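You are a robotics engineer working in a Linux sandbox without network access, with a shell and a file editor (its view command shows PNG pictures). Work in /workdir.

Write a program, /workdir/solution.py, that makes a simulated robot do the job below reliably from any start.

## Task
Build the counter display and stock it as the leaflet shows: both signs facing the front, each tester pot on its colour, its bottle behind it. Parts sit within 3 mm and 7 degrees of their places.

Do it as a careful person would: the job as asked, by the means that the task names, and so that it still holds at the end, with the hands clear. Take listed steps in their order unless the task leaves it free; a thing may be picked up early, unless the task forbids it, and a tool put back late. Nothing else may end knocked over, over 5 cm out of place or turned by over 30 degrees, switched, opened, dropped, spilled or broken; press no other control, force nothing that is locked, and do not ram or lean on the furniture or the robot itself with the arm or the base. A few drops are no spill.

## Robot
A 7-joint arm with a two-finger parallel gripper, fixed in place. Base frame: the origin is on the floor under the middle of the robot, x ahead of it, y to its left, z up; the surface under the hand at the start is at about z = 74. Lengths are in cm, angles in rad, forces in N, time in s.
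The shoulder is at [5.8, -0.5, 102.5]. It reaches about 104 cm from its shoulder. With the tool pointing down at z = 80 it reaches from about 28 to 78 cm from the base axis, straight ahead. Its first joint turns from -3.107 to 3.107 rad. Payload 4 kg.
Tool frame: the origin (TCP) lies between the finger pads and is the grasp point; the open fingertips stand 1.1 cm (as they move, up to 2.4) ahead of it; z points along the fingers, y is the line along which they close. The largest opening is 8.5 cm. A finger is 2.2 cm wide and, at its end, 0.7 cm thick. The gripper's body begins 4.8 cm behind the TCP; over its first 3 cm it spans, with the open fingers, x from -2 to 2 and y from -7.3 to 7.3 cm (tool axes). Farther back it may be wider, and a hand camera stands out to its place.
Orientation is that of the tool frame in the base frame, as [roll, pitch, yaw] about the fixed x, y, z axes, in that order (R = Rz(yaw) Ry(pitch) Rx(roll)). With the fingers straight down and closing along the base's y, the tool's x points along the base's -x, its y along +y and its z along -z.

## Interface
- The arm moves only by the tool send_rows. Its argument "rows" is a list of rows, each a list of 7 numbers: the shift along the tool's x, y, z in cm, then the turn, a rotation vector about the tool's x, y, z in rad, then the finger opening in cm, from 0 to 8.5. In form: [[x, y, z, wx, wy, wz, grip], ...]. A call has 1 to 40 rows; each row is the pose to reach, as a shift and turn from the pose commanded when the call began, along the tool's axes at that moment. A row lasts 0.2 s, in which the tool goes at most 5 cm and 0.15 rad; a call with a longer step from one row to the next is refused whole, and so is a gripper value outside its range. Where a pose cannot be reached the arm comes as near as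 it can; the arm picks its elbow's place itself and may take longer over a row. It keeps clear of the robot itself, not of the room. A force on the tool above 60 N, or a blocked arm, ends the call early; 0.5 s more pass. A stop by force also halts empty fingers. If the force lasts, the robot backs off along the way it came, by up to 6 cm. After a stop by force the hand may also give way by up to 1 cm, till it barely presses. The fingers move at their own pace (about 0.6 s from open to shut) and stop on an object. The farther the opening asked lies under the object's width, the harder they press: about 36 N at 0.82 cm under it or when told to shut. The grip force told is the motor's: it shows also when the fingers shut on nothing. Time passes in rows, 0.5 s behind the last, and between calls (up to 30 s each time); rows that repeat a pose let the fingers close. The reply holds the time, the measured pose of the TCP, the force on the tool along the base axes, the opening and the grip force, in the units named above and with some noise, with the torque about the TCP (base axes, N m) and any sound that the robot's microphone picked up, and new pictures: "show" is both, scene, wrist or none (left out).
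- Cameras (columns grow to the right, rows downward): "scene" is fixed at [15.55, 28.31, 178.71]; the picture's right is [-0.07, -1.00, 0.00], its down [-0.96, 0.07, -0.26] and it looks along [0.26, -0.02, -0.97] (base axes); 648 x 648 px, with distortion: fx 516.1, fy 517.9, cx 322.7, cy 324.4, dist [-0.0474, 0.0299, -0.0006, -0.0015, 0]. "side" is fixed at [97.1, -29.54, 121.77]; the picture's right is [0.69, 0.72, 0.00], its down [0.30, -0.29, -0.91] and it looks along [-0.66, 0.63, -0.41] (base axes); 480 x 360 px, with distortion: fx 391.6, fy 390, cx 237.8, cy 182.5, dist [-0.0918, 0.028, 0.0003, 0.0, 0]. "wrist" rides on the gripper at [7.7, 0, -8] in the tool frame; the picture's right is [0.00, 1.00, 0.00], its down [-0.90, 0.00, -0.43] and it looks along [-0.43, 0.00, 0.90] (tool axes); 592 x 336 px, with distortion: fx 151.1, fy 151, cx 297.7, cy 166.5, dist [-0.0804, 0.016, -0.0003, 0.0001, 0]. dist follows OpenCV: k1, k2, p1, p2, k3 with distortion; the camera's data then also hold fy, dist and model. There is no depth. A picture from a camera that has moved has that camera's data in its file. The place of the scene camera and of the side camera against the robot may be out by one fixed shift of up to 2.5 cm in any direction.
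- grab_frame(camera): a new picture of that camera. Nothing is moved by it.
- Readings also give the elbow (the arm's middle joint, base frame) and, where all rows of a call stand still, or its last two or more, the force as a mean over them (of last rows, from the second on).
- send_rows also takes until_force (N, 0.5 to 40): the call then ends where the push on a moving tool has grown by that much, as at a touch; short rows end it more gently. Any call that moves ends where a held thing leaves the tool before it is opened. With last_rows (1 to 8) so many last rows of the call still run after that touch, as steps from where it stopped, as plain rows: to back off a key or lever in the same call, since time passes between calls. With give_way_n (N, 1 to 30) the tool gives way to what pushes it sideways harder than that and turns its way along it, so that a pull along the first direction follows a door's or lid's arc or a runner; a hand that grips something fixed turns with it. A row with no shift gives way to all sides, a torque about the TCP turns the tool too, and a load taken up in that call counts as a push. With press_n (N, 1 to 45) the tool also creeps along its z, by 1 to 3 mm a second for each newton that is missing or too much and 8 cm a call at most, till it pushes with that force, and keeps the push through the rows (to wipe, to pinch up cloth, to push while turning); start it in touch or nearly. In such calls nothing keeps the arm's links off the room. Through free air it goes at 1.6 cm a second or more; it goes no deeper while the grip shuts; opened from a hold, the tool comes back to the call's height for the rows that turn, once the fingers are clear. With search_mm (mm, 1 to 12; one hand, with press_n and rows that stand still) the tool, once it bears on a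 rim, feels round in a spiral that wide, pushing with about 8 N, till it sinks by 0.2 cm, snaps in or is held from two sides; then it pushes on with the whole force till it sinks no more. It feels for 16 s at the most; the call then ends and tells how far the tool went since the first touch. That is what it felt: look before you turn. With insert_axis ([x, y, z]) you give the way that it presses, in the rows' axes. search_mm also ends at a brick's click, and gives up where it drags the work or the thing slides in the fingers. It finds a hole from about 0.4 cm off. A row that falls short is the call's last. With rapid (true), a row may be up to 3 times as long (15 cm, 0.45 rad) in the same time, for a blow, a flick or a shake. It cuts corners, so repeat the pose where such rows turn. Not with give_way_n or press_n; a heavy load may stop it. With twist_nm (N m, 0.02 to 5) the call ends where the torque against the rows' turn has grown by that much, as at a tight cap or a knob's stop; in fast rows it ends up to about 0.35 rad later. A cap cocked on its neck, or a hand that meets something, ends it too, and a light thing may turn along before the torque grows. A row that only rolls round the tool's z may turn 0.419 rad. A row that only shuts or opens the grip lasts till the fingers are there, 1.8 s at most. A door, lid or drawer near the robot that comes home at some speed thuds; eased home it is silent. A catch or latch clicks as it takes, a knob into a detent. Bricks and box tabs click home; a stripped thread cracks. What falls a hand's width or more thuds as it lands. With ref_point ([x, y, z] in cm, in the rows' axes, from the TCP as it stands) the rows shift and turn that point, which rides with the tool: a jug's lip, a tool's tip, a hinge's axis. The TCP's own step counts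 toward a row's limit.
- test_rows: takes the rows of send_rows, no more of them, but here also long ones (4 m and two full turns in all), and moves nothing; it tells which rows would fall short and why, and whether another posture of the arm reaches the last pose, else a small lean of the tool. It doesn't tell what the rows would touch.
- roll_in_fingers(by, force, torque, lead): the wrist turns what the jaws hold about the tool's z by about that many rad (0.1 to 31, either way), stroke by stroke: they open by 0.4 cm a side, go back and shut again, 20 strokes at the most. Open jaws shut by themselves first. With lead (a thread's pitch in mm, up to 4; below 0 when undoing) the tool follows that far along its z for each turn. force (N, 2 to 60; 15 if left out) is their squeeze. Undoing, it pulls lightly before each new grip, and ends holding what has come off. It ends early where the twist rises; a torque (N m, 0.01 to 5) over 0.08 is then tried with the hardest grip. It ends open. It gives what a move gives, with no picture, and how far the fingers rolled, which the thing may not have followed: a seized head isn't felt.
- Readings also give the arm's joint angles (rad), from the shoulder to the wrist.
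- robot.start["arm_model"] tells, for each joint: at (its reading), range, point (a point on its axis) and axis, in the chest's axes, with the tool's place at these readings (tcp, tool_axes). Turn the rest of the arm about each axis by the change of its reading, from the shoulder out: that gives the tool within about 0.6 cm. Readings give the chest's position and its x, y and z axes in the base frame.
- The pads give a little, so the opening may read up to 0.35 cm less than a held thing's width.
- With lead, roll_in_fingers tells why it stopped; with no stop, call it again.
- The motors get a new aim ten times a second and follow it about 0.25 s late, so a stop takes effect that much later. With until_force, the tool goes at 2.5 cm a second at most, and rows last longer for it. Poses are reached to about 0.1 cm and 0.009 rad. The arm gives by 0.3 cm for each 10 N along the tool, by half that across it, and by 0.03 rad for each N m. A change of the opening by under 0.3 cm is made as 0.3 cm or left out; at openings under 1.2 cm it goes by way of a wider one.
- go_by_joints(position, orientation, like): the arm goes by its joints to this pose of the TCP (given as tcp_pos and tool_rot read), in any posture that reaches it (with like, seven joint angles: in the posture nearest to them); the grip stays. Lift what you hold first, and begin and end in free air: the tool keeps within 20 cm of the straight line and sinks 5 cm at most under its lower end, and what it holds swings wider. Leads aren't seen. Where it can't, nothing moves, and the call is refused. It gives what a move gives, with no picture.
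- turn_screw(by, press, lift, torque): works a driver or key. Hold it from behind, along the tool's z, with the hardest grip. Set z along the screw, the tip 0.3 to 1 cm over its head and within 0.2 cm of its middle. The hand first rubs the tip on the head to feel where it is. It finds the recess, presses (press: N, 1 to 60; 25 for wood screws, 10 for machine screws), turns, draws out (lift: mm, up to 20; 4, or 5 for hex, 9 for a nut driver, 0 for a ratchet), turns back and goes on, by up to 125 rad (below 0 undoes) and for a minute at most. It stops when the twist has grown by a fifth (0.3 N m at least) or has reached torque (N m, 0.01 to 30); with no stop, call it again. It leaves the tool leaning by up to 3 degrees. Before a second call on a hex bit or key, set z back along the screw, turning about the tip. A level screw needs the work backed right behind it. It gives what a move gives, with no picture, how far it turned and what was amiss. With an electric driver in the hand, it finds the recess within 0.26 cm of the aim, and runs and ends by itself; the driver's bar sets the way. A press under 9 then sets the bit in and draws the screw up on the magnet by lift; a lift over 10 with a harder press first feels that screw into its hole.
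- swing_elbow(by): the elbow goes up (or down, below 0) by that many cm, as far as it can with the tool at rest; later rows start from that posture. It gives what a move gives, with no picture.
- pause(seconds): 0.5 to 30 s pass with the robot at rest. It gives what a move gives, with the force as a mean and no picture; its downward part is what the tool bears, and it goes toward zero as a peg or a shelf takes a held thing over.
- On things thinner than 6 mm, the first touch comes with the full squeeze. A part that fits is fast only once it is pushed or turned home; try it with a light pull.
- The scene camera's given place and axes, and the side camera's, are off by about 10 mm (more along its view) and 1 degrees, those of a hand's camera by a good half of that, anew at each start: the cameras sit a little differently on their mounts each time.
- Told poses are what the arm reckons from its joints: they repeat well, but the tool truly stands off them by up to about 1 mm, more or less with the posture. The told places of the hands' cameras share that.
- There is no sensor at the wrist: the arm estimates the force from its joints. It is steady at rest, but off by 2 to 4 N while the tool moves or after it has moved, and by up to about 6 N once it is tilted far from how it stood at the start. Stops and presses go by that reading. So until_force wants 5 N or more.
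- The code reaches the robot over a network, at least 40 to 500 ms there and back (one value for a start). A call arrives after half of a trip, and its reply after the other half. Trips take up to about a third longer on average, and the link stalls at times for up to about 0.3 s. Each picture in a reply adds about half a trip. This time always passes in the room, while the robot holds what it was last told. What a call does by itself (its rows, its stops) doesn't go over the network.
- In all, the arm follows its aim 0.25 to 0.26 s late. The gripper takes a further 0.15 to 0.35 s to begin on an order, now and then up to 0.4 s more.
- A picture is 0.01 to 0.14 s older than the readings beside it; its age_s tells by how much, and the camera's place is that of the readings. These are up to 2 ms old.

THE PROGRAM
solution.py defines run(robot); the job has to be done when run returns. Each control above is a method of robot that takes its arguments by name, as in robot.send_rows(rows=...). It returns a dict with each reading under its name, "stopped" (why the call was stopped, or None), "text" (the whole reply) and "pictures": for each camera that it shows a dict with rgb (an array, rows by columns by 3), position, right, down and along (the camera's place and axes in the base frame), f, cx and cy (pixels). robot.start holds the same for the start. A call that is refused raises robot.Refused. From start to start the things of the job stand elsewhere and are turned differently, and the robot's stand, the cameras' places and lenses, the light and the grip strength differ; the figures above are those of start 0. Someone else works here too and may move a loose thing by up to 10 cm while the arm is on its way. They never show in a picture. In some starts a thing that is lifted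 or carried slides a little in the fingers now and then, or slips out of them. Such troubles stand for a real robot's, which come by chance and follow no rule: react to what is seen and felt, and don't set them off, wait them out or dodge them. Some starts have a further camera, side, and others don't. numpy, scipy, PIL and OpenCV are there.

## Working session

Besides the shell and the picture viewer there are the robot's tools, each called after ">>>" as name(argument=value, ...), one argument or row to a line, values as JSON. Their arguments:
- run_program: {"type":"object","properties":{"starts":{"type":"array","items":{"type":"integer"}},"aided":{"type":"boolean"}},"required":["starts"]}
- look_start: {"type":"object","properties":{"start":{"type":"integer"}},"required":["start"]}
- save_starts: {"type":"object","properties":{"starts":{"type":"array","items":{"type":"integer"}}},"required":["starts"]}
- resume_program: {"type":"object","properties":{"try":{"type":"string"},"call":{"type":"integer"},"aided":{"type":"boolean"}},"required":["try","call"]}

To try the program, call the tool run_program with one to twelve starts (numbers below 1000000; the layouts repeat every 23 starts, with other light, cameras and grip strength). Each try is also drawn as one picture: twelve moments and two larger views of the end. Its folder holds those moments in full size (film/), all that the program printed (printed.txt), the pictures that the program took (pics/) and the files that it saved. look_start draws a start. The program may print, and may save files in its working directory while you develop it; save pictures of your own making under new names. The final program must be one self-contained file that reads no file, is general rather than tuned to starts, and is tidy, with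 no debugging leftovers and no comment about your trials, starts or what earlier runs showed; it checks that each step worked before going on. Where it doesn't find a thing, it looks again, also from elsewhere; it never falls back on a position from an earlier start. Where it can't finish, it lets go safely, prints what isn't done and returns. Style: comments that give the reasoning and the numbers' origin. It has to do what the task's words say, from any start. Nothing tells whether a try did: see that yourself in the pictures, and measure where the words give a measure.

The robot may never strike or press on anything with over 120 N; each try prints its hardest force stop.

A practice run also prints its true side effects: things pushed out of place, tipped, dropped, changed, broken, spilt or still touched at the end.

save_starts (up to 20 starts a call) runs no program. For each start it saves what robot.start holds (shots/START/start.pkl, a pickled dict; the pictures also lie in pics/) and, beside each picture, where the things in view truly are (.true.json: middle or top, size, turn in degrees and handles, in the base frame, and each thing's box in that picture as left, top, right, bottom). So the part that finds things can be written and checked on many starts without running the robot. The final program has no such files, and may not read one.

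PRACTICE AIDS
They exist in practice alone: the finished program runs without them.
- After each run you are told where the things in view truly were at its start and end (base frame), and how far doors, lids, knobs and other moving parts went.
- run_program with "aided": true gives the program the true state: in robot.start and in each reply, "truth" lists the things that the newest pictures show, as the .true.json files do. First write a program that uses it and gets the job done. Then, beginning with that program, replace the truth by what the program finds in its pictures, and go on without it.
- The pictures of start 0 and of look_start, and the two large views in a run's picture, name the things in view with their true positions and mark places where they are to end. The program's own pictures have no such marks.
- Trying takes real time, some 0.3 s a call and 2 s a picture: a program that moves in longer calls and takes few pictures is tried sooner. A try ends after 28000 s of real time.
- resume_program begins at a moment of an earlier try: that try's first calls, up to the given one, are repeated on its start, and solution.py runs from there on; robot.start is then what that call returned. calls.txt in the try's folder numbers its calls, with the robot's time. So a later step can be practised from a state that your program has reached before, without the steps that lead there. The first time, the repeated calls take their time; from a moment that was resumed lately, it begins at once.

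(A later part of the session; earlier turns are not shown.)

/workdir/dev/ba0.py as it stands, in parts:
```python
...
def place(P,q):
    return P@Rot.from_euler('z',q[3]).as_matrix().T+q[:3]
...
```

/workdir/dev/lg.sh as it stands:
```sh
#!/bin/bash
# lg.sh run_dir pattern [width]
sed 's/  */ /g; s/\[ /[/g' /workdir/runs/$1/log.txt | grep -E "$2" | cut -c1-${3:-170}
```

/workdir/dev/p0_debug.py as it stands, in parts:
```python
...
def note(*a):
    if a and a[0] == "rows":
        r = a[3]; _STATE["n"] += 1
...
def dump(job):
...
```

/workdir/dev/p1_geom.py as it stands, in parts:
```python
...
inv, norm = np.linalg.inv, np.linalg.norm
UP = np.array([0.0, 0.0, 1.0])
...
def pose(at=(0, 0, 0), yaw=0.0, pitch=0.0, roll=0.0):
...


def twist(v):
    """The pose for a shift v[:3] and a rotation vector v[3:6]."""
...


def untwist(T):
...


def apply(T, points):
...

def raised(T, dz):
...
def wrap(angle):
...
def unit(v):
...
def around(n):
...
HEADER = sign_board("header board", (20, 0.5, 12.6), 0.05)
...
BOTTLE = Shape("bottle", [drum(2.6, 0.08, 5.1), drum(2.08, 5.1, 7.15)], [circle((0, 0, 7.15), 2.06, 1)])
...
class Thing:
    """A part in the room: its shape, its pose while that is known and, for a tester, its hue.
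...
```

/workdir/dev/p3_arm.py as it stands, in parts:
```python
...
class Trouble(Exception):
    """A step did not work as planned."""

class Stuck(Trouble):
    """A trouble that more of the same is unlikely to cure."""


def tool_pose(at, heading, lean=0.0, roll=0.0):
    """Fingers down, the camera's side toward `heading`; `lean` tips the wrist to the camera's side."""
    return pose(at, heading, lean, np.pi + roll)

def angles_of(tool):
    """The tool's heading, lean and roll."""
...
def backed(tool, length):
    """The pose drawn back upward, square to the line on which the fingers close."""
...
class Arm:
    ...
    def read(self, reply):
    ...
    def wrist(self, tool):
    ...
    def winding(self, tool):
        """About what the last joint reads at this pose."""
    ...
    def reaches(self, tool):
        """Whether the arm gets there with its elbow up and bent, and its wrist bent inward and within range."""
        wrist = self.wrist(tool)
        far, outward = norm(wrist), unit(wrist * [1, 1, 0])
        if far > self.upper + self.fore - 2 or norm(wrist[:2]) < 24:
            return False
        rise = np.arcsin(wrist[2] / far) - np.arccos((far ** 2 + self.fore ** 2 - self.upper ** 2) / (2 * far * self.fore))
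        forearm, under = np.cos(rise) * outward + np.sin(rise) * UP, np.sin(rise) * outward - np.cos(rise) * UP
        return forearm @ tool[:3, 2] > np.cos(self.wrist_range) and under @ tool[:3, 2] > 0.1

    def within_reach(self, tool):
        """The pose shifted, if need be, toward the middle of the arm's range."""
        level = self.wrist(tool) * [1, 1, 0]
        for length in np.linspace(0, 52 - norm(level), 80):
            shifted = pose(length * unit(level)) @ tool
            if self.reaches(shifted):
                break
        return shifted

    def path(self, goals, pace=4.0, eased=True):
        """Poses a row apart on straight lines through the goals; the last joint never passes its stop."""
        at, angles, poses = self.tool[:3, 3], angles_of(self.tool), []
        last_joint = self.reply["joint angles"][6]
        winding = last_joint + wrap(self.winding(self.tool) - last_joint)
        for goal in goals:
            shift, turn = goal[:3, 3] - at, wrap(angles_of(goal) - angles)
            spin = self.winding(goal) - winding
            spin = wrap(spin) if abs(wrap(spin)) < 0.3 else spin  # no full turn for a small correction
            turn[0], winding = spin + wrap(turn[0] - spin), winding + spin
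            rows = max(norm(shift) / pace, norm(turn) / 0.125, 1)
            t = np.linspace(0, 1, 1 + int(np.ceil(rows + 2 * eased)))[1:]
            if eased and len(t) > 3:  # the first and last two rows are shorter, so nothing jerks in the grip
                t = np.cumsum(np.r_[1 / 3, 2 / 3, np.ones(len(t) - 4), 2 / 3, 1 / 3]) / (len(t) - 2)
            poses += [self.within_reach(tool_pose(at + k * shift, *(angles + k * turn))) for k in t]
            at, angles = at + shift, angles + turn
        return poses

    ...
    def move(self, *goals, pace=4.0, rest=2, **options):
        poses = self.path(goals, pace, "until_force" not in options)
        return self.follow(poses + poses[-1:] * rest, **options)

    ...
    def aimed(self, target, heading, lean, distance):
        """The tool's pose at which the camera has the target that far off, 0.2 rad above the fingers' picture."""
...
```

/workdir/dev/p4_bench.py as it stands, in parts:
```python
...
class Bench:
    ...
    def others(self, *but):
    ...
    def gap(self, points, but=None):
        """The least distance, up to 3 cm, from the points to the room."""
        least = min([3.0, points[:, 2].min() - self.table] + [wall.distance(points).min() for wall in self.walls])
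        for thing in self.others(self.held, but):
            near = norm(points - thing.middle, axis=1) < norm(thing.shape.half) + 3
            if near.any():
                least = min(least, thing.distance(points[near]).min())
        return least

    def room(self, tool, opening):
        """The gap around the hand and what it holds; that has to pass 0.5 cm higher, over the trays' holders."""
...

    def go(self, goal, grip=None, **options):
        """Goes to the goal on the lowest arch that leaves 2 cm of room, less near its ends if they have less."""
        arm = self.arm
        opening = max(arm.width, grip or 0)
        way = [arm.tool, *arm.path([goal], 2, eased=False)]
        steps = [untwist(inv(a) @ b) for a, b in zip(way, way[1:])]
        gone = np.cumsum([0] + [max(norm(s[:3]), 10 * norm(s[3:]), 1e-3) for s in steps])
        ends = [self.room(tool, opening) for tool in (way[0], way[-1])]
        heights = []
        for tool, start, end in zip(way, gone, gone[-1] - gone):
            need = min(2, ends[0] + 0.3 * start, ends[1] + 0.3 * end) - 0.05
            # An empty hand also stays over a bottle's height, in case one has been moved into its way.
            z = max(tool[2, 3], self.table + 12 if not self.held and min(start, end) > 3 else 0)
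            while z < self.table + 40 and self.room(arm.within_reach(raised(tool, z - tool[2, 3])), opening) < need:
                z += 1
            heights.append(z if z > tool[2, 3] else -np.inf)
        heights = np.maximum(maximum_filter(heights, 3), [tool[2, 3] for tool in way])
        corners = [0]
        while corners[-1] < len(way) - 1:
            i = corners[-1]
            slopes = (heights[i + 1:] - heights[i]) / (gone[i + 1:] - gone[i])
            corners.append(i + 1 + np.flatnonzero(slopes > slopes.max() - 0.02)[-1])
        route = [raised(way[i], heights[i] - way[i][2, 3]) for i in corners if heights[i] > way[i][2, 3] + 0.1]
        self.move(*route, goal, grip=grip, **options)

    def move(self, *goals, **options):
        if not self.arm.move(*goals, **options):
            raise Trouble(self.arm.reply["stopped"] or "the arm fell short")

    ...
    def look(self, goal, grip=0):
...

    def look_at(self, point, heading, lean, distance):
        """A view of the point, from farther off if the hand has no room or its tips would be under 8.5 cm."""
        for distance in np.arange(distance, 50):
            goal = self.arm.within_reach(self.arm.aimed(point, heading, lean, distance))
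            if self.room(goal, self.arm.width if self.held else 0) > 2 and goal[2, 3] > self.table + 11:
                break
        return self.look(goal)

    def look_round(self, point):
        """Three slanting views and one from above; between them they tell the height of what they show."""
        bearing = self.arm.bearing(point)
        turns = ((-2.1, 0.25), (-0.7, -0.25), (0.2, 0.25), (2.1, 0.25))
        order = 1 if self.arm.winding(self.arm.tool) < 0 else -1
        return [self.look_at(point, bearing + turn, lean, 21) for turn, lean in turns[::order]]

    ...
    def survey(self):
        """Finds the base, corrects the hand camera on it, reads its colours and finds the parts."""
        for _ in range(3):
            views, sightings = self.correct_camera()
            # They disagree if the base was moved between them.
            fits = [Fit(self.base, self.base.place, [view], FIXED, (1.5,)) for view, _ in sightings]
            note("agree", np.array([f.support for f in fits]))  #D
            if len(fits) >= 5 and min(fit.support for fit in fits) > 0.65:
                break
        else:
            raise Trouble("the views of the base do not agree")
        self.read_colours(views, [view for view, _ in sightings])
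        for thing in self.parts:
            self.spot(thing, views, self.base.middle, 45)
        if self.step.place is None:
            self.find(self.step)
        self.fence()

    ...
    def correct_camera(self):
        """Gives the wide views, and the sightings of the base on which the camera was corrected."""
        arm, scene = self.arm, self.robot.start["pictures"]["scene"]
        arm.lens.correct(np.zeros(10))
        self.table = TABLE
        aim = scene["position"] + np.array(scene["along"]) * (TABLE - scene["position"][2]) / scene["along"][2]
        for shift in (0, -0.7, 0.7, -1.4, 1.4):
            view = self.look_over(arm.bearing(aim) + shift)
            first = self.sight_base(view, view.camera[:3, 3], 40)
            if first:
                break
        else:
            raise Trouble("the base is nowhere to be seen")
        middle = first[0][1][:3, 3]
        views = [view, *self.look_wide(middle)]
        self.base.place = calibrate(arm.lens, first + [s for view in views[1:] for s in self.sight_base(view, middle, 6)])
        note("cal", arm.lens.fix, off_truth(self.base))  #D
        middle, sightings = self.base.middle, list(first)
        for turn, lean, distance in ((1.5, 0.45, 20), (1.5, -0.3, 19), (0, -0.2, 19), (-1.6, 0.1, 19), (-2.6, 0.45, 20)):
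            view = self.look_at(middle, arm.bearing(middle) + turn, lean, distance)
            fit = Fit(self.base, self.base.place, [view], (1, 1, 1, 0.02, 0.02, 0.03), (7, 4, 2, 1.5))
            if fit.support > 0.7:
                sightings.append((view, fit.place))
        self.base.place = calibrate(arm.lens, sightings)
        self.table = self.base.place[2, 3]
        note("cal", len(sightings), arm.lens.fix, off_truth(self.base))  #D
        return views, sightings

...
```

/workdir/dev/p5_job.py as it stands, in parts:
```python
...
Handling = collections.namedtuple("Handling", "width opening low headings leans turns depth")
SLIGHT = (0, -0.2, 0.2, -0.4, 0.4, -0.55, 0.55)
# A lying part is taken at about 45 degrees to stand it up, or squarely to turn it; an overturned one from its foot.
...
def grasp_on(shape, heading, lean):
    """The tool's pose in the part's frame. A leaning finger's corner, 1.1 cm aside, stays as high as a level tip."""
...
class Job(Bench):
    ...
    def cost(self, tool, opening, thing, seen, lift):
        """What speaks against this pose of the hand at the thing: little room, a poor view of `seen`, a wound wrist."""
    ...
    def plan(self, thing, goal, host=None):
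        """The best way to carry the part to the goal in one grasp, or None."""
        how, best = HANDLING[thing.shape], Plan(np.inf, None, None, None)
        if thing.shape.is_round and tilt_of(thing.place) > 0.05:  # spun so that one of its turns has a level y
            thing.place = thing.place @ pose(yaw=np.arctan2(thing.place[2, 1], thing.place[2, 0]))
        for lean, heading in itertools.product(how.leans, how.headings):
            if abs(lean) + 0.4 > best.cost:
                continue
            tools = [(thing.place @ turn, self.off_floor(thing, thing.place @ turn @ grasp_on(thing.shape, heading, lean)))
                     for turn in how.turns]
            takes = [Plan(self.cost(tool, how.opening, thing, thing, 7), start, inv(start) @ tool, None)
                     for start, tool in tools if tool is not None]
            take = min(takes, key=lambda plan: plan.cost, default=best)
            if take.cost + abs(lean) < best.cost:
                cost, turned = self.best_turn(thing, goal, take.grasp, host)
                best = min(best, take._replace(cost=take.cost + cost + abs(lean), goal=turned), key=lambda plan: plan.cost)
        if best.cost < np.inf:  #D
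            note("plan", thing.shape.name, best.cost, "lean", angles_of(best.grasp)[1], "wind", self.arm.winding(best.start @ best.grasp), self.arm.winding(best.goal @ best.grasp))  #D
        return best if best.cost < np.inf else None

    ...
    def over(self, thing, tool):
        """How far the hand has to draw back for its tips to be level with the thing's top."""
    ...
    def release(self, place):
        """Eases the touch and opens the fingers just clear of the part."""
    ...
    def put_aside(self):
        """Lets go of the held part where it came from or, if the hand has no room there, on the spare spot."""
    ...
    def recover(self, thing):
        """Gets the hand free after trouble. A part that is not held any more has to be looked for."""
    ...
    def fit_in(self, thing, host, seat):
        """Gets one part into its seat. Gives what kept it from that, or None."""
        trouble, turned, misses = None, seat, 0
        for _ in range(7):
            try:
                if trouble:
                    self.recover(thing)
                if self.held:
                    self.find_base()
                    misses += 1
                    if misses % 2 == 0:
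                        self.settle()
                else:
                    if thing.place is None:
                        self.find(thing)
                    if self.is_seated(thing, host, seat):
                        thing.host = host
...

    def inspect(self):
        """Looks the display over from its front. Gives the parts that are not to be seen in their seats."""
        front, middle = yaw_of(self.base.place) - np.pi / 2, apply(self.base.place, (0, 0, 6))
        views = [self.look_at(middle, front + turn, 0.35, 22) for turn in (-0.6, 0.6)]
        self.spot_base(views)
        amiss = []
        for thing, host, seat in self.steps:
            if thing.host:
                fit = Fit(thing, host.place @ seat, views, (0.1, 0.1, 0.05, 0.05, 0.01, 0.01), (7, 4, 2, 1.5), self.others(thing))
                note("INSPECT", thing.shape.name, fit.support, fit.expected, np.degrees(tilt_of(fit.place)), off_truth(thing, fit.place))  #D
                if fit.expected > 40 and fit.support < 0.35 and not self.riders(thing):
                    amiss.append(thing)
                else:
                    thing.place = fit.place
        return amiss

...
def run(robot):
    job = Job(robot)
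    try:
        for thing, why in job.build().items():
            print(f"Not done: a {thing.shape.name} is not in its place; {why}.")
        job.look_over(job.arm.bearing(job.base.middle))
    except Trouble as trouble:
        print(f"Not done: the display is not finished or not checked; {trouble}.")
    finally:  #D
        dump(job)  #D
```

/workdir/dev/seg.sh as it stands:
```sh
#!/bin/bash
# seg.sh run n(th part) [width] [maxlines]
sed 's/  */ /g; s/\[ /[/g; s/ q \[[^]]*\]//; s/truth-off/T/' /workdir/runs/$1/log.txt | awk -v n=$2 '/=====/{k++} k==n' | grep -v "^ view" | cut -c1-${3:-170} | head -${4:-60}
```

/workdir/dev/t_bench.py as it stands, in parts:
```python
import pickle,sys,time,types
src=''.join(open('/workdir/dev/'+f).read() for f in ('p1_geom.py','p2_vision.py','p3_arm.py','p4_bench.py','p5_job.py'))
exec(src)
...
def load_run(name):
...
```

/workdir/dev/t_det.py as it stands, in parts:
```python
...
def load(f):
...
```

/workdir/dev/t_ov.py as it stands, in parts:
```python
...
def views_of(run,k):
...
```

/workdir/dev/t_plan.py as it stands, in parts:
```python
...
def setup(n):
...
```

```bash
cd /workdir/dev; for s in 1 2 6 9 10; do echo "--- $s"; ./lg.sh 012_start$s "TROUBLE|SEARCHED|FELT|SETTLE|HOST|DRAW|RIGHT|STAGE|agree" 150; done; echo; ./lg.sh 012_start5 "=====|TROUBLE|SEARCHED|FELT|SETTLE|HOST|DRAW|RIGHT|STAGE|agree" 150 | head -24;  ./seg.sh 012_start1 4 190 24
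```

```text
--- 1
agree [0.916 0.936 0.975 0.981 0.98 0.951]
FELT 0.528 0.011
TROUBLE header board no grasp suits it [20.13 70.66 92.3 ] truth-off [-1.15 2.07 6.05] tilt 3
TROUBLE header board stopped in row 17: the arm was blocked (hand on something outside); th [16.04 68.81 89.75] truth-off [-1.23 -0.76 2.84] tilt 5
TROUBLE header board it is nowhere to be seen [18.56 71.74 88.21] truth-off [0.55 0.05 1.21] tilt 5
TROUBLE header board no grasp suits it [17.62 71.92 92.05] truth-off [-1.35 1.69 5.77] tilt 5
FELT 0.339 0.005
TROUBLE front sign no grasp suits it [26.92 73.03 85.39] truth-off [0.42 -0.1 8.15] tilt 10
TROUBLE front sign no grasp suits it [26.85 73.07 85.37] truth-off [0.35 -0.06 8.13] tilt 10
--- 2
agree [0.918 0.964 0.989 0.966 0.984 0.987]
--- 6
agree [0.911 0.975 0.97 0.984 0.984 0.966]
FELT 0.003 0.031
TROUBLE front sign stopped in row 6: the held thing left the tool; the commanded pose is [34.82 65.3 80.99] truth-off [0.02 0.01 3.47] tilt 0
--- 9
agree [0.959 0.985 0.992 0.986 0.978 0.963]
FELT 0 -0.001
FELT 0 -0.086
TROUBLE pot it is not between the fingers [56.88 19.86 78.36] truth-off [-4.36 -4.45 0.9 ] tilt 0
FELT 0.087 0.619
SEARCHED -0.151 [-0.243 0.025]
--- 10
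agree [0.923 0.976 0.959 0.971 0.983 0.974]
RIGHT

agree [0.888 0.872 0.94 0.945 0.977 0.93 ]
===== side
===== side
===== step
===== header board
===== bottle
===== bottle
===== bottle
TROUBLE bottle the display is not where it was [48.36 35.42 91.32] truth-off [-0.31 -0.4 1.03] tilt 4
TROUBLE bottle the base is nowhere to be seen [33.55 43.46 99.96] truth-off [0.88 -0.53 0.56] tilt 30
TROUBLE bottle the base is nowhere to be seen [33.57 43.48 99.9 ] truth-off [0.88 -0.61 0.6 ] tilt 30
TROUBLE bottle the base is nowhere to be seen [33.59 43.35 99.99] truth-off [0.7 -0.42 0.69] tilt 27
TROUBLE bottle stopped in row 15: the held thing left the tool; the commanded pose is [30.67 31.5 100.09] truth-off [-26.59 -6.83 19.7 ] tilt 90
TROUBLE bottle it is nowhere to be seen [33.59 43.4 99.99] truth-off [-25.49 4.82 19.39] tilt 90
TROUBLE bottle it is nowhere to be seen [33.51 43.5 99.84] truth-off [-25.57 4.92 19.24] tilt 90
===== bottle
HOST MOVED
TROUBLE bottle the base is nowhere to be seen [33.59 43.46 99.99] truth-off [0.52 -0.3 0.59] tilt 21
TROUBLE bottle the base is nowhere to be seen [33.52 43.53 99.91] truth-off [0.45 -0.27 0.6 ] tilt 20
TROUBLE bottle the base is nowhere to be seen [33.57 43.49 99.96] truth-off [0.47 -0.28 0.66] tilt 21
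TROUBLE bottle the base is nowhere to be seen [33.53 43.51 99.94] truth-off [0.47 -0.28 0.63] tilt 20
TROUBLE bottle the base is nowhere to be seen [33.56 43.46 99.96] truth-off [0.28 -0.12 0.86] tilt 14
TROUBLE bottle the base is nowhere to be seen [33.53 43.48 99.91] truth-off [0.27 -0.1 1. ] tilt 14
TROUBLE bottle the base is nowhere to be seen [33.52 43.55 99.93] truth-off [0.23 -0.14 1.03] tilt 14
===== header board
 [199s] rows 18 [20.13 70.66 92.3 ] F [1.5 -0.4 1.9] M [0.02 -0.02 0.05] w 0.0 ff 24.2 
fit header board sup 0.863 164 d [-0.385 0.038 -0.068 0.008 0.002 -0.032] T [-0.23 0.06 -0.03] tilt 3
print 0.358
TROUBLE header board no grasp suits it [20.13 70.66 92.3 ] T [-1.15 2.07 6.05] tilt 3
 [202s] rows 10 [20.09 70.67 100.32] F [-0.4 -1.4 1.7] M [0.14 -0.12 -0.2 ] w 0.0 ff 23.7 
 [204s] rows 9 [19.32 70.76 89.44] F [0.2 0.2 14.2] M [0.12 0.23 -0.06] w 0.0 ff 21.6 
 [209s] rows 17 [16.04 68.81 89.75] F [-0.2 1.2 1.5] M [-0.24 0.13 -0.3 ] w 0.0 ff 24.6 stopped in row 17: the arm was blocked (hand on something outside); the commanded pose is now the meas
TROUBLE header board stopped in row 17: the arm was blocked (hand on something outside); th [16.04 68.81 89.75] T [-1.23 -0.76 2.84] tilt 5
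 [211s] rows 10 [16.04 68.84 97.59] F [0.8 0.1 -0.6] M [0.08 0.15 -0.38] w 0.0 ff 24.1 stops so far: 1
 [215s] rows 17 [19.11 70.59 89.39] F [-3.7 -7.1 13. ] M [0.02 0.16 0. ] w 0.0 ff 21.1 stops so far: 1
 [220s] rows 17 [15.24 67.44 85.98] F [5.1 -0.9 0.6] M [0.26 0.15 -0.18] w 0.0 ff 23.9 stops so far: 1
 [223s] rows 14 [16.69 60.77 88.07] F [1. 1.5 0.4] M [-0.15 0.39 -0.25] w 0.0 ff 24.2 stops so far: 1
 [228s] rows 21 [18.51 70.37 88.17] F [2.9 -1.9 0.6] M [-0.03 0.25 -0.35] w 0.0 ff 23.7 stops so far: 1
stock 1 ['front sign']
spot front sign [] NONE
spot header board [] NONE
 [250s] rows 25 [42.32 15.9 98.76] F [0.6 1.6 -0.6] M [-0.16 0.27 -0.3 ] w 0.0 ff 24.2 stops so far: 1
 [252s] rows 7 [45.4 9.14 100.05] F [1.5 2. -0.4] M [-0.01 0.3 -0.51] w 0.0 ff 24.0 stops so far: 1
 [256s] rows 16 [53.58 21.66 99.93] F [-0.1 1.3 0.7] M [-0.21 0.13 -0.19] w 0.0 ff 23.6 stops so far: 1
 [262s] rows 24 [19.64 37.62 100.01] F [1.2 1.6 0.9] M [-0.15 0.3 -0.1 ] w 0.0 ff 23.5 stops so far: 1
 [266s] rows 16 [32.87 44.44 99.96] F [1.3 -0.4 1.9] M [0.13 0.23 0.03] w 0.0 ff 24.5 stops so far: 1
spot header board [(1.18, 0.84, 2, 157), (1.03, 0.75, 1, 347)] T [-0.02 0.61 -0. ] tilt 5
 [294s] rows 14 [17.77 71.57 88.4 ] F [3.6 -0.2 3.1] M [-0.37 0.26 -0.23] w 0.0 ff 23.8 stops so far: 1
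```

View /workdir/runs/012_start5/film.png

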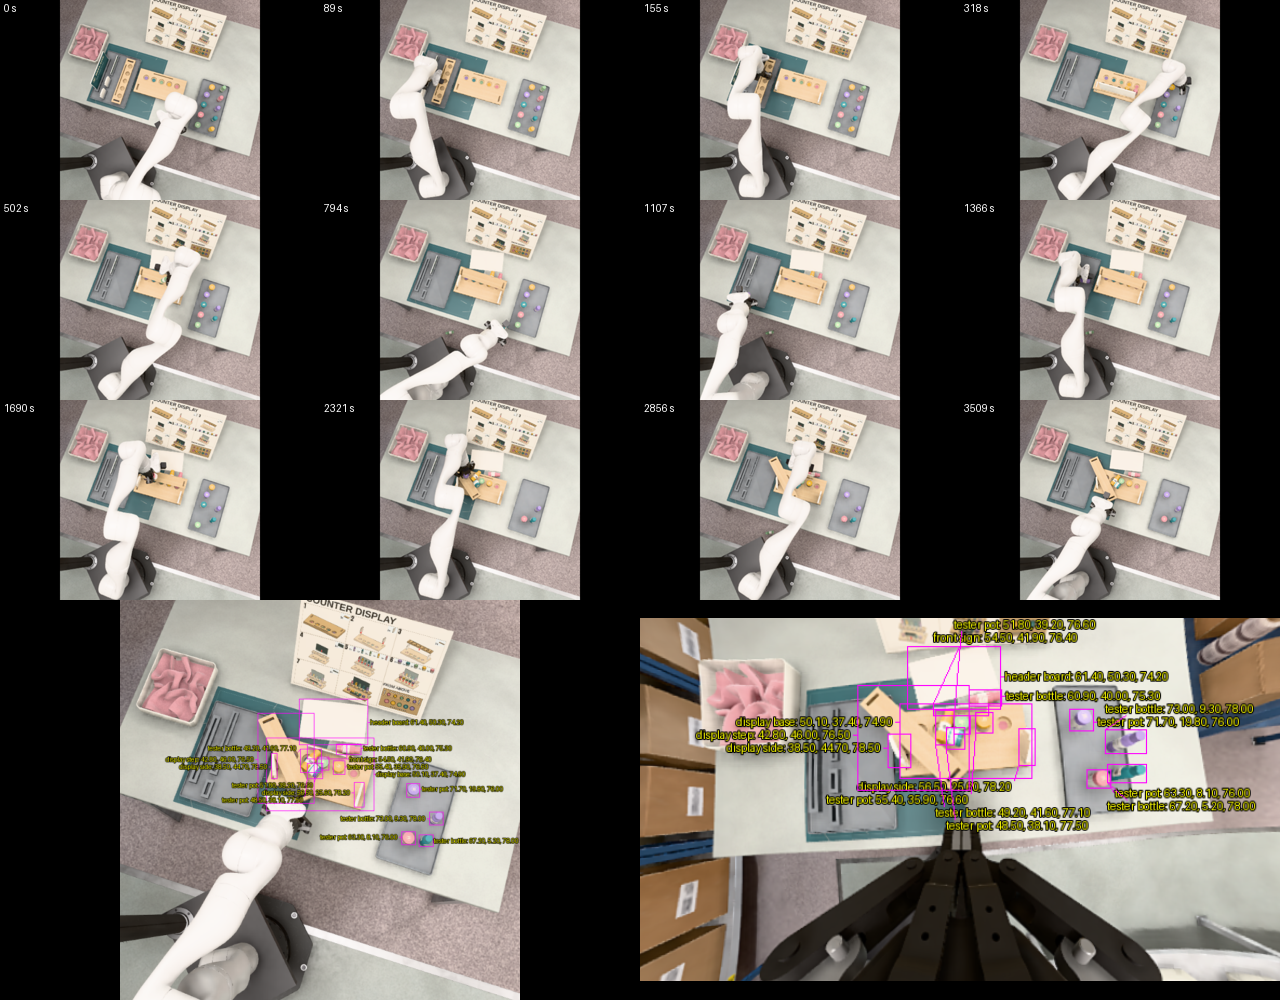

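```bash
cd /workdir/dev; ./seg.sh 012_start5 7 210 26; python3 -c "
from t_ov import *
print(views_of('012_start5',7)[:8], views_of('012_start5',6))"
```

```text
===== bottle
plan bottle 1.701 lean 0.4 wind 2.246 0.095
 [314s] rows 27 [81.17 18.78 87.06] F [0.7 2. -0.4] M [-0.26 0.04 -0.16] w 3.85 ff 0.0 
fit bottle sup 0.692 100 d [0.006 0.11 -0.011 0. 0. -0. ] T [-0.04 0.06 -0.07] tilt 0
 [315s] rows 4 [81.1 18.61 85.14] F [2.5 0.1 0.9] M [-0.02 0.31 -0.06] w 3.85 ff 0.1 
 [318s] rows 9 until_force=8 [81.17 18.74 82.34] F [-0.9 0.7 1.3] M [-0.12 -0.02 -0.03] w 3.85 ff 0.0 
fit bottle sup 0.71 102 d [-0.11 -0.017 -0.019 0. 0. -0. ] T [0.06 0.02 -0.08] tilt 0
fit bottle sup 0.697 202 d [0.008 0.011 -0.015 0.001 0.001 -0. ] T [0.05 0.02 -0.1 ] tilt 0
 [320s] rows 6 [81.17 18.75 82.37] F [1.7 1.5 -0.7] M [-0.15 0.23 -0.14] w 2.09 ff 35.2 
closed 2.09 35.2
 [322s] rows 6 [81.16 18.71 84.87] F [-0.7 1.5 0. ] M [-0.11 -0.16 -0.09] w 2.09 ff 35.7 
 [330s] rows 36 [48.22 35.21 93.27] F [0.4 -0.1 1.2] M [-0.03 -0.14 0.01] w 2.09 ff 35.2 
HAND bottle 0.286 0.397 66 foot [-0.388 -0.398 0.051] r -0.082 T [0.09 0.1 -0.2 ] tilt 5 w 2.09
fit base sup 0.942 226 d [0.047 -0.02 -0.021 0. -0. 0.001] T [-0. -0.03 -0.04] tilt 0
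fit step sup 0.093 166 d [-0.054 -0.01 -0.004 0. 0. -0.002] T [-1.37 -1.5 -0.64] tilt 21
 [333s] rows 8 until_force=8 [48.36 35.42 91.32] F [1.3 3.3 1.5] M [-0.32 0.07 0.12] w 2.09 ff 35.4 
HAND bottle 0.509 0.814 64 foot [-0.354 -0.352 0.054] r -0.073 T [0.16 0.09 -0.15] tilt 4 w 2.09
fit base sup 0.246 226 d [-0.002 -0.042 0.009 0. -0. -0.001] T [0.03 -0. -0.03] tilt 0
fit step sup 0.106 161 d [0.004 -0.01 -0.009 -0. -0. -0.001] T [-5.92 -6.06 2.46] tilt 140
TROUBLE bottle the display is not where it was [48.36 35.42 91.32] T [-0.31 -0.4 1.03] tilt 4
 [335s] rows 7 [47.92 35.07 94.28] F [0.6 0.8 -2.4] M [-0.27 0.19 0.04] w 2.09 ff 35.6 
 [338s] rows 10 [49.85 36.3 93.58] F [1.6 0.3 0.2] M [0.01 0.3 -0.03] w 2.09 ff 35.0 
base? 0.268 225 T [-0.59 -0.3 -0.04] tilt 0
 [343s] rows 18 [45.87 39.03 96.95] F [1.5 1.4 -1.8] M [-0.17 0.19 0.04] w 2.09 ff 35.2 
base? 0.22 144 T [-1.54 1.44 -0.04] tilt 0
 [350s] rows 25 [53.62 34.35 94.86] F [0.2 1.2 0. ] M [-0.19 0.11 0.04] w 2.09 ff 34.5 
[41, 42, 43, 44, 45, 46, 47, 48] [36, 37, 38, 39, 40]
```

```bash
cd /workdir/dev; python3 t_run.py 012_start5 40,41,43,44 2 1.2; ./seg.sh 012_start5 6 210 26 | tail -8; grep -n "" ../runs/012_start5/calls.txt | sed -n '75,95p' | cut -c1-150; python3 - <<'EOF'
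import pickle,numpy as np
D=pickle.load(open('/workdir/runs/012_start5/dump.pkl','rb'))
for i in (39,40,43,44):
    print(i,[(t['name'][-6:],t['centre'],t['tilt']) for t in D['views'][i]['truth'] if t['name'] in('header board','display step','display side')])
EOF
```

```text
fit step sup 0.81 189 d [-0.001 0.014 -0.012 -0. 0.001 -0. ] T [0.12 -0.01 -0.04] tilt 0
 [300s] rows 26 until_force=6 [51.54 31.81 88.91] F [0.1 0.8 1.5] M [-0.2 0.03 0.18] w 2.05 ff 34.6 stopped in row 21: TOUCH 
DOWN 0.11
 [301s] rows 5 [51.55 31.82 89. ] F [-0.9 1.3 1. ] M [-0.21 -0.1 0.15] w 2.05 ff 34.4 
 [304s] rows 5 [51.54 31.82 89.01] F [-0.9 1.4 1.3] M [-0.25 -0.1 0.16] w 2.84 ff 0.1 
 [306s] rows 8 [51.51 31.77 92.65] F [0.3 0.7 -1.9] M [-0.18 0.06 0.08] w 2.84 ff 0.1 
fit base sup 0.958 225 d [0.007 0.016 0.016 -0. -0. 0. ] T [0.02 -0.08 -0.02] tilt 0
fit step sup 0.73 179 d [0.004 0.002 0.006 0. -0. 0.001] T [0.1 -0.02 -0.01] tilt 0
75:75 283.9 s send_rows
76:76 285.7 s send_rows
77:77 292.0 s send_rows
78:78 294.6 s send_rows
79:79 299.7 s send_rows
80:80 301.4 s send_rows
81:81 303.5 s send_rows
82:82 305.8 s send_rows
83:83 313.8 s send_rows
84:84 315.4 s send_rows
85:85 317.9 s send_rows
86:86 320.4 s send_rows
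87:87 322.3 s send_rows
88:88 330.4 s send_rows
89:89 333.0 s send_rows
90:90 335.4 s send_rows
91:91 338.0 s send_rows
92:92 343.3 s send_rows
93:93 350.2 s send_rows
94:94 351.4 s send_rows
95:95 355.9 s send_rows
39 [('y side', [56.3, 25.4, 78.0], 0), ('y side', [37.9, 43.2, 78.0], 0), ('y step', [47.1, 34.2, 81.0], 0), (' board', [45.9, 32.9, 87.0], 0)]
40 [('y side', [56.3, 25.4, 78.0], 0), ('y side', [37.9, 43.2, 78.0], 0), ('y step', [47.1, 34.2, 81.0], 0), (' board', [45.9, 32.9, 87.0], 0)]
43 [('y side', [57.0, 26.1, 78.8], 21), ('y side', [38.6, 43.9, 78.8], 21), ('y step', [48.6, 35.7, 81.6], 21), (' board', [49.2, 36.3, 87.7], 25)]
44 [('y side', [56.5, 25.6, 78.2], 45), ('y side', [40.1, 45.4, 78.5], 90), ('y step', [53.1, 40.3, 78.5], 140), (' board', [61.4, 50.2, 74.2], 90)]
```

View /tmp/a.png

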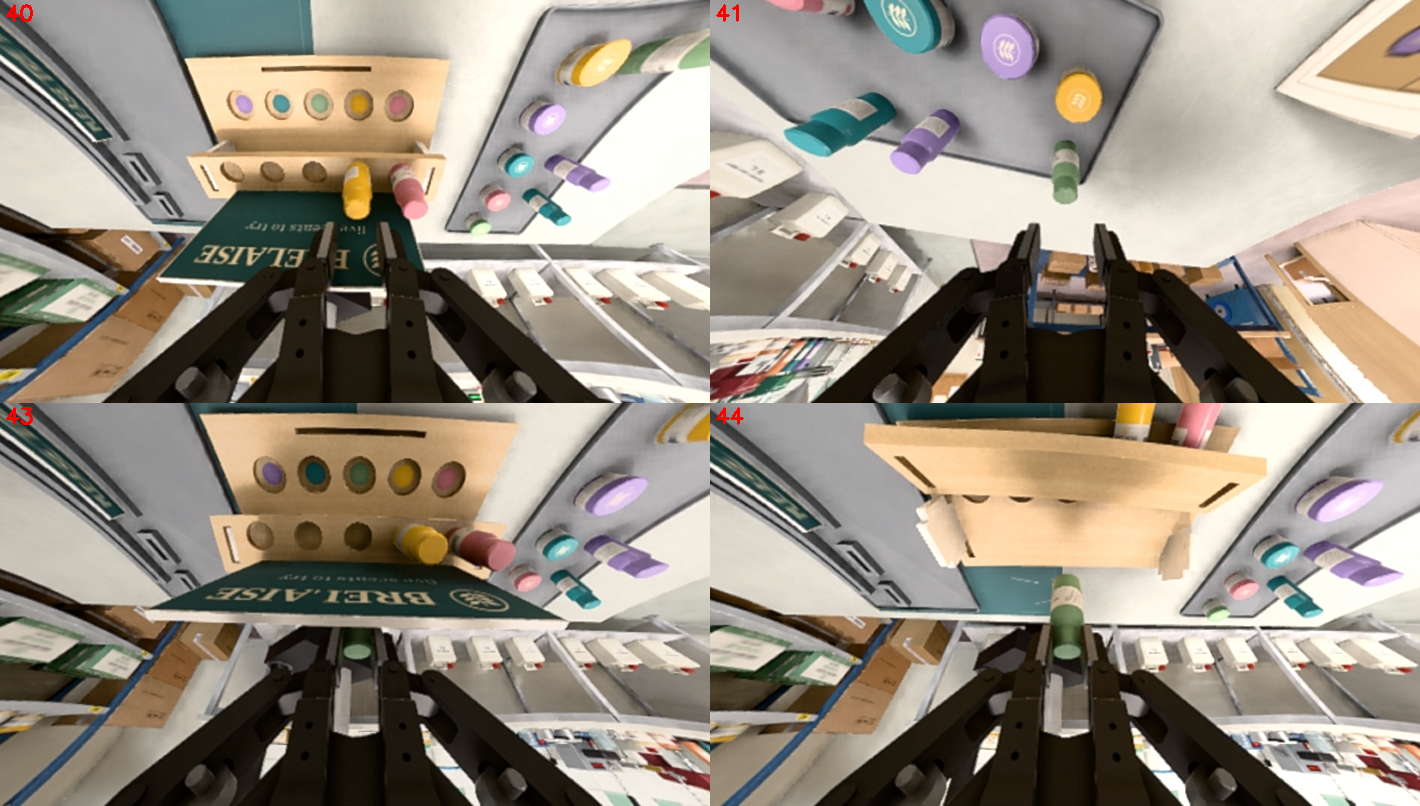

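```bash
cd /workdir/dev; cat > t_go.py <<'EOF'
from t_plan import *
V,D=load_run('012_start5'); job=setup(5); arm=job.arm
for thing,host,seat in job.steps[:6]: thing.place=host.place@seat; thing.host=host
# remove tray duplicates near the green bottle
b=job.bottles[2]; arm.tool=backed(V[42].carrier,2.5); arm.width=2.09; arm.reply=dict(arm.reply); arm.reply['joint angles']=[0]*6+[2.246]
for t in job.bottles[2:]:
    if norm((t.middle-arm.tool[:3,3])[:2])<2: t.place=None
b.place=None; job.held=b; job.in_hand=inv(grasp_on(BOTTLE,0,.4)); b.place=arm.tool@job.in_hand
def move(*goals,**k):
    print('route',[g[:3,3].round(1) for g in goals])
    for p in arm.path(goals): print(p[:3,3].round(1),angles_of(p).round(2),'in base',apply(inv(job.base.place),p[:3,3]).round(1),'room %.1f'%job.room(p,2.1),arm.reaches(p))
job.move=move; job.go(V[43].carrier)
EOF
python3 t_go.py
```

```text
route [array([81.2, 18.7, 87.3]), array([ 60.2,  29. , 103.6]), array([ 58.4,  29.9, 104.1]), array([ 55. ,  31.6, 104.1]), array([ 48.2,  35.2, 101.8]), array([48.2, 35.2, 93.3])]
[81.2 18.7 85.7] [ 2.62  0.4  -0.  ] in base [-35.3  -8.2  11.7] room 3.0 True
[81.2 18.7 86.5] [ 2.62  0.4  -0.  ] in base [-35.3  -8.2  12.5] room 3.0 True
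[81.2 18.7 87.3] [ 2.62  0.4  -0.  ] in base [-35.3  -8.2  13.3] room 3.0 True
[80.5 19.1 87.8] [ 2.58  0.4  -0.  ] in base [-34.6  -7.9  13.8] room 3.0 True
[79.1 19.8 88.9] [ 2.5  0.4 -0. ] in base [-33.1  -7.4  14.9] room 3.0 True
[77.  20.8 90.5] [ 2.39  0.4  -0.  ] in base [-30.9  -6.7  16.5] room 3.0 True
[74.9 21.8 92.2] [ 2.28  0.4  -0.  ] in base [-28.6  -6.   18.2] room 3.0 True
[72.6 22.7 93.8] [ 2.16  0.4  -0.  ] in base [-26.4  -5.1  19.8] room 3.0 True
[69.9 23.4 95.4] [2.05 0.4  0.  ] in base [-24.   -3.7  21.4] room 3.0 True
[67.3 24.1 97.1] [1.94 0.41 0.  ] in base [-21.6  -2.4  23.1] room 3.0 True
[64.7 24.7 98.7] [1.82 0.41 0.  ] in base [-19.3  -1.   24.7] room 3.0 True
[ 62.   25.3 100.3] [1.71 0.41 0.  ] in base [-17.    0.4  26.3] room 3.0 True
[ 59.2  25.8 102. ] [1.6  0.41 0.  ] in base [-14.6   2.   28. ] room 3.0 True
[ 56.8  25.6 103.1] [1.52 0.41 0.  ] in base [-13.    3.8  29.1] room 3.0 True
[ 55.4  25.4 103.6] [1.48 0.41 0.  ] in base [-12.1   4.9  29.6] room 2.8 True
[ 54.7  25.6 103.8] [1.45 0.41 0.  ] in base [-11.5   5.3  29.8] room 2.6 True
[ 53.8  25.6 103.9] [1.42 0.41 0.  ] in base [-10.9   6.   29.9] room 2.7 True
[ 52.9  25.6 104.1] [1.39 0.41 0.  ] in base [-10.2   6.6  30.1] room 2.9 True
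[ 52.1  25.7 104.1] [1.36 0.41 0.  ] in base [-9.6  7.  30.1] room 2.9 True
[ 50.5  25.8 104.1] [1.29 0.41 0.01] in base [-8.3  8.  30.1] room 3.0 True
[ 49.1  26.1 104.1] [1.23 0.41 0.01] in base [-7.1  8.8 30.1] room 3.0 True
[ 48.4  26.3 104.1] [1.2  0.41 0.01] in base [-6.5  9.2 30.1] room 3.0 True
[ 47.9  26.6 103.9] [1.17 0.41 0.01] in base [-5.9  9.3 29.9] room 3.0 True
[ 47.   27.3 103.5] [1.11 0.41 0.01] in base [-4.8  9.4 29.5] room 3.0 True
[ 45.6  28.4 102.9] [1.01 0.41 0.01] in base [-3.1  9.6 28.9] room 3.0 True
[ 44.5  29.6 102.4] [0.92 0.41 0.01] in base [-1.3  9.5 28.4] room 2.8 True
[ 43.8  30.6 102. ] [0.85 0.41 0.01] in base [-0.2  9.3 28. ] room 2.5 True
[ 43.4  31.  101.8] [0.82 0.41 0.01] in base [ 0.4  9.2 27.8] room 2.4 True
[ 44.2  31.7 100.9] [0.82 0.41 0.01] in base [ 0.3  8.2 26.9] room 1.3 True
[45.4 32.7 99. ] [0.82 0.41 0.01] in base [ 0.2  6.6 25. ] room -0.2 True
[47.  34.2 96.1] [0.82 0.41 0.01] in base [-0.   4.5 22.1] room -0.2 True
[47.9 34.9 94.2] [0.82 0.41 0.01] in base [-0.1  3.3 20.2] room 0.6 True
[48.2 35.2 93.3] [0.82 0.41 0.01] in base [-0.2  2.9 19.3] room 1.0 True
```

```bash
cd /workdir/dev; cat > t_x.py <<'EOF'
from t_plan import *
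job=setup(1); arm=job.arm
print(arm.upper,arm.fore,arm.hand,arm.wrist_range)
for thing,host,seat in job.steps[:3]: thing.place=host.place@seat; thing.host=host
th,host,seat=job.steps[3]; P=th.place
def why(tool):
    w=arm.wrist(tool); far=norm(w); o=unit(w*[1,1,0])
    if far>arm.upper+arm.fore: return 'far%.1f'%far
    rise=np.arcsin(w[2]/far)-np.arccos((far**2+arm.fore**2-arm.upper**2)/(2*far*arm.fore)); f=np.cos(rise)*o+np.sin(rise)*UP; u=np.sin(rise)*o-np.cos(rise)*UP
    return 'far%.1f q5 %.2f und%.2f w%.1f'%(far,np.arccos(f@tool[:3,2]),u@tool[:3,2],arm.winding(tool))
for roll in (0,.05,-.05):
  th.place=P@pose(roll=roll); print('roll',roll)
  for h in (0,np.pi):
    for lean in (0,.2,-.2,.4,-.4):
        g=grasp_on(HEADER,h,lean); a=th.place@g; b=host.place@seat@g
        c1=job.cost(a,2.6,th,th,7); c2=job.cost(b,1.2,th,host,4)
        if roll==0 or c1+c2<99: print('%.1f %.1f'%(h,lean),'%.1f'%c1,why(backed(a,7)),'| %.1f'%c2,why(backed(b,4)))
EOF
python3 t_x.py; python3 -c "
import pickle;s=pickle.load(open('/workdir/shots/1/start.pkl','rb'));print(s['arm_model']['range'])"
```

```text
42.073099481735355 31.440306932344022 30.9300404138113 1.92204
roll 0
0.0 0.0 inf far75.6 | inf far61.4 q5 1.31 und0.97 w3.1
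0.0 0.2 inf far80.6 | inf far55.3 q5 0.98 und0.83 w3.1
0.0 -0.2 0.2 far70.5 q5 1.39 und0.98 w-0.7 | inf far67.2 q5 1.66 und1.00 w3.1
0.0 0.4 inf far85.3 | inf far49.0 q5 0.64 und0.60 w3.1
0.0 -0.4 0.2 far65.4 q5 1.04 und0.82 w-0.7 | inf far72.4 q5 2.09 und0.87 w3.1
3.1 0.0 inf far75.6 | 0.4 far61.4 q5 1.31 und0.97 w-0.0
3.1 0.2 0.3 far70.5 q5 1.39 und0.98 w2.5 | 0.2 far67.2 q5 1.66 und1.00 w-0.0
3.1 -0.2 inf far80.6 | 0.6 far55.3 q5 0.98 und0.83 w-0.0
3.1 0.4 0.3 far65.4 q5 1.04 und0.82 w2.4 | inf far72.4 q5 2.09 und0.87 w-0.0
3.1 -0.4 inf far85.3 | 0.8 far49.0 q5 0.64 und0.60 w-0.0
roll 0.05
3.1 0.2 0.5 far69.0 q5 1.29 und0.96 w2.5 | 0.2 far67.2 q5 1.66 und1.00 w-0.0
roll -0.05
[[-3.05433, 3.05433], [-2.19911, 2.19911], [-3.05433, 3.05433], [0.03491, 2.53073], [-3.05433, 3.05433], [-2.04204, 2.04204], [-3.05433, 3.05433]]
```

```bash
cd /workdir/dev; python3 - <<'EOF'
s=open('p3_arm.py').read()
s=s.replace('''    def path(self, goals, pace=4.0, eased=True):
        """Poses a row apart on straight lines through the goals; the last joint never passes its stop."""
        at, angles, poses = self.tool[:3, 3], angles_of(self.tool), []
        last_joint = self.reply["joint angles"][6]
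        winding = last_joint + wrap(self.winding(self.tool) - last_joint)
''','''    def path(self, start, goals, pace, eased=False):
        """Poses a row apart on straight lines through the goals; the last joint never passes its stop."""
        at, angles, poses = start[:3, 3], angles_of(start), []
        last_joint = self.reply["joint angles"][6]
        winding = last_joint + wrap(self.winding(start) - last_joint)
''')
s=s.replace('poses = self.path(goals, pace, "until_force" not in options)','poses = self.path(self.tool, goals, pace, "until_force" not in options)')
s=s.replace('self.upper + self.fore - 2 or','self.upper + self.fore - 1.5 or')
s=s.replace('''class Stuck(Trouble):
    """A trouble that more of the same is unlikely to cure."""
''','''class Stuck(Trouble):
    """A trouble that more of the same is unlikely to cure."""


class Halt(Exception):
    """The job cannot go on safely."""
''')
open('p3_arm.py','w').write(s)

s=open('p4_bench.py').read()
old=s[s.index('    def go(self'):s.index('    def move(self')]
s=s.replace(old,'''    def climb(self, tool, rise, opening):
        """Goals that lead up from the pose without losing room: straight up, or else first aside. None if none do."""
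        arm, need = self.arm, min(self.room(tool, opening), 1) - 0.1
        for shift in (np.zeros(3), *4 * around(8), *8 * around(8)):
            aside = arm.within_reach(pose(shift) @ tool)
            goals = [aside] * bool(shift.any()) + [arm.within_reach(raised(aside, rise))]
            if all(self.room(step, opening) > need for step in arm.path(tool, goals, 1.5)):
                return goals
        return None

    def is_free(self, start, goal, opening):
        """Whether the straight way leaves 2 cm of room; near an end that has less, it has to gain from there."""
        way = [start, *self.arm.path(start, [goal], 2)]
        steps = [untwist(inv(a) @ b) for a, b in zip(way, way[1:])]
        gone = np.cumsum([0] + [max(norm(s[:3]), 10 * norm(s[3:])) for s in steps])
        needs = np.minimum(self.room(start, opening) + 0.3 * gone, self.room(goal, opening) + 0.3 * (gone[-1] - gone))
        return all(self.room(tool, opening) > min(need, 2) - 0.1 for tool, need in zip(way, needs))

    def go(self, goal, grip=None, **options):
        """Goes up, across and down to the goal, on the lowest such way that is free."""
        opening, ends = max(self.arm.width, grip or 0), (self.arm.tool, self.arm.within_reach(goal))
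        # An empty hand stays over a bottle's height, in case one has been moved into its way.
        rises = [(0 if self.held else max(self.table + 10 - end[2, 3], 0)) + np.arange(0, 26, 2.5) for end in ends]
        climb = functools.cache(lambda k, rise: self.climb(ends[k], rise, opening) if rise else [])
        for first, last in sorted(itertools.product(*rises), key=sum):
            up, down = climb(0, first), climb(1, last)
            if up is not None and down is not None and self.is_free([ends[0], *up][-1], [ends[1], *down][-1], opening):
                note("   go", first, len(up), last, len(down))  #D
                return self.move(*up, *down[::-1], ends[1], grip=grip, **options)
        raise Trouble("the hand has no free way")

''')
s=s.replace('''        for thing in self.others(self.held, but):
            near =''','''        lost = [Thing(t.shape, t.last) for t in self.parts if t.place is None and t.last is not None]
        for thing in self.others(self.held, but) + lost:
            near =''')
s=s.replace('''"""The least distance, up to 3 cm, from the points to the room."""''','''"""The least distance, up to 3 cm, from the points to the room. What is lost counts where it was last."""''')
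old=s[s.index('    def look_at(self'):s.index('    def look_round')]
s=s.replace(old,'''    def look_at(self, point, heading, lean, distance):
        """A view of the point, from farther off if the hand has no room or might meet a part whose place is unknown."""
        tallest = max([BOTTLE.height] + [t.shape.height for t in self.parts if t.place is None and t.last is not None])
        for distance in np.arange(distance, 50):
            goal = self.arm.within_reach(self.arm.aimed(point, heading, lean, distance))
            if self.room(goal, self.arm.width if self.held else 0) > 2 and goal[2, 3] > self.table + tallest + 4.5:
                break
        return self.look(goal)

''')
s=s.replace('raise Trouble("the base is nowhere to be seen")','raise Halt("the base is nowhere to be seen")')
s=s.replace('raise Trouble("the views of the base do not agree")','raise Halt("the views of the base do not agree")')
open('p4_bench.py','w').write(s)

s=open('p5_job.py').read()
s=s.replace("SLIGHT = (0, -0.2, 0.2, -0.4, 0.4, -0.55, 0.55)","SLIGHT = (0, -0.15, 0.15, -0.3, 0.3, -0.42, 0.42, -0.55, 0.55)")
s=s.replace("self.cost(tool, how.opening, thing, thing, 7)","self.cost(tool, how.opening, thing, thing, self.over(thing, tool) + 1)")
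old=s[s.index('        try:\n            self.recover(thing)\n            if self.held:'):s.index('    def inspect')]
s=s.replace(old,'''        self.let_go(thing)
        return trouble

    def let_go(self, thing):
        """Gives a part up: it is set down if it is held, and stays an obstacle where it was last."""
        try:
            self.recover(thing)
            if self.held:
                self.put_aside()
        except Trouble:
            if self.held:
                self.arm.move(raised(self.arm.tool, self.table - self.arm.tool[2, 3]), pace=0.3, until_force=6)
                self.release(self.arm.tool @ self.in_hand)
                self.arm.move(raised(self.arm.tool, 10), pace=1.5)
        if thing.place is None:
            thing.place = thing.last

''')
s=s.replace('''    except Trouble as trouble:
        print(f"Not done: the display''','''    except (Trouble, Halt) as trouble:
        if job.held:
            job.let_go(job.held)
        print(f"Not done: the display''')
open('p5_job.py','w').write(s)
EOF
sed -i 's/arm.path(goals)/arm.path(arm.tool,goals,4,True)/' t_go.py; time python3 t_go.py | cut -c1-200 | awk 'NR==1 || NR%3==0'
```

```text
Traceback (most recent call last):
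  File "/workdir/dev/t_go.py", line 12, in <module>
    job.move=move; job.go(V[43].carrier)
                   ~~~~~~^^^^^^^^^^^^^^^
  File "<string>", line 768, in go
t_bench.Trouble: the hand has no free way

real	0m5.635s
user	0m4.019s
sys	0m1.228s
```

```bash
cd /workdir/dev; python3 - <<'EOF'
s=open('p3_arm.py').read()
old=s[s.index('    def within_reach'):s.index('    def path(')]
s=s.replace(old,'''    def within_reach(self, tool):
        """The pose, if need be leaned by up to 0.4 rad and then shifted, so that the wrist is nearer to mid-range."""
        level = self.wrist(tool) * [1, 1, 0]
        way, eased = (52 - norm(level)) * unit(level), tool
        for k in np.arange(0.01, 1.4, 0.01):
            if self.reaches(eased):
                break
            eased = twist([*tool[:3, 3] + max(k - 0.4, 0) * way, *min(k, 0.4) * np.cross(UP, unit(way))])
            eased[:3, :3] = eased[:3, :3] @ tool[:3, :3]
        return eased

''')
open('p3_arm.py','w').write(s)
EOF
time python3 t_go.py | cut -c1-200 | awk 'NR==1 || NR%2==0'
```

```text
route [array([81.2, 18.7, 87.3]), array([ 48.2,  35.2, 103.3]), array([48.2, 35.2, 93.3])]
[81.2 18.7 85.7] [ 2.62  0.4  -0.  ] in base [-35.3  -8.2  11.7] room 3.0 True
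[81.2 18.7 87.3] [ 2.62  0.4  -0.  ] in base [-35.3  -8.2  13.3] room 3.0 True
[79.  19.8 88.4] [ 2.5   0.39 -0.  ] in base [-33.   -7.4  14.4] room 3.0 True
[74.6 22.  90.5] [ 2.26  0.37 -0.  ] in base [-28.3  -5.9  16.5] room 3.0 True
[70.2 24.2 92.6] [ 2.02  0.35 -0.01] in base [-23.6  -4.5  18.6] room 3.0 True
[65.8 26.4 94.8] [ 1.78  0.33 -0.01] in base [-18.9  -3.   20.8] room 3.0 True
[61.4 28.6 96.9] [ 1.54  0.31 -0.01] in base [-14.2  -1.5  22.9] room 3.0 True
[57.  30.8 99. ] [ 1.3   0.29 -0.01] in base [-9.5 -0.1 25. ] room 3.0 True
[ 52.6  33.  101.1] [ 1.06  0.26 -0.01] in base [-4.9  1.4 27.1] room 3.0 True
[ 49.   34.8 102.9] [ 0.86  0.25 -0.01] in base [-0.9  2.6 28.9] room 3.0 True
[ 48.2  35.2 102.2] [ 0.82  0.27 -0.01] in base [-0.2  2.9 28.2] room 2.3 True
[48.2 35.2 96.6] [0.82 0.35 0.  ] in base [-0.2  2.9 22.6] room 1.3 True
[48.2 35.2 93.3] [0.82 0.41 0.01] in base [-0.2  2.9 19.3] room 1.0 True
real	0m2.153s
user	0m1.303s
sys	0m1.030s
```

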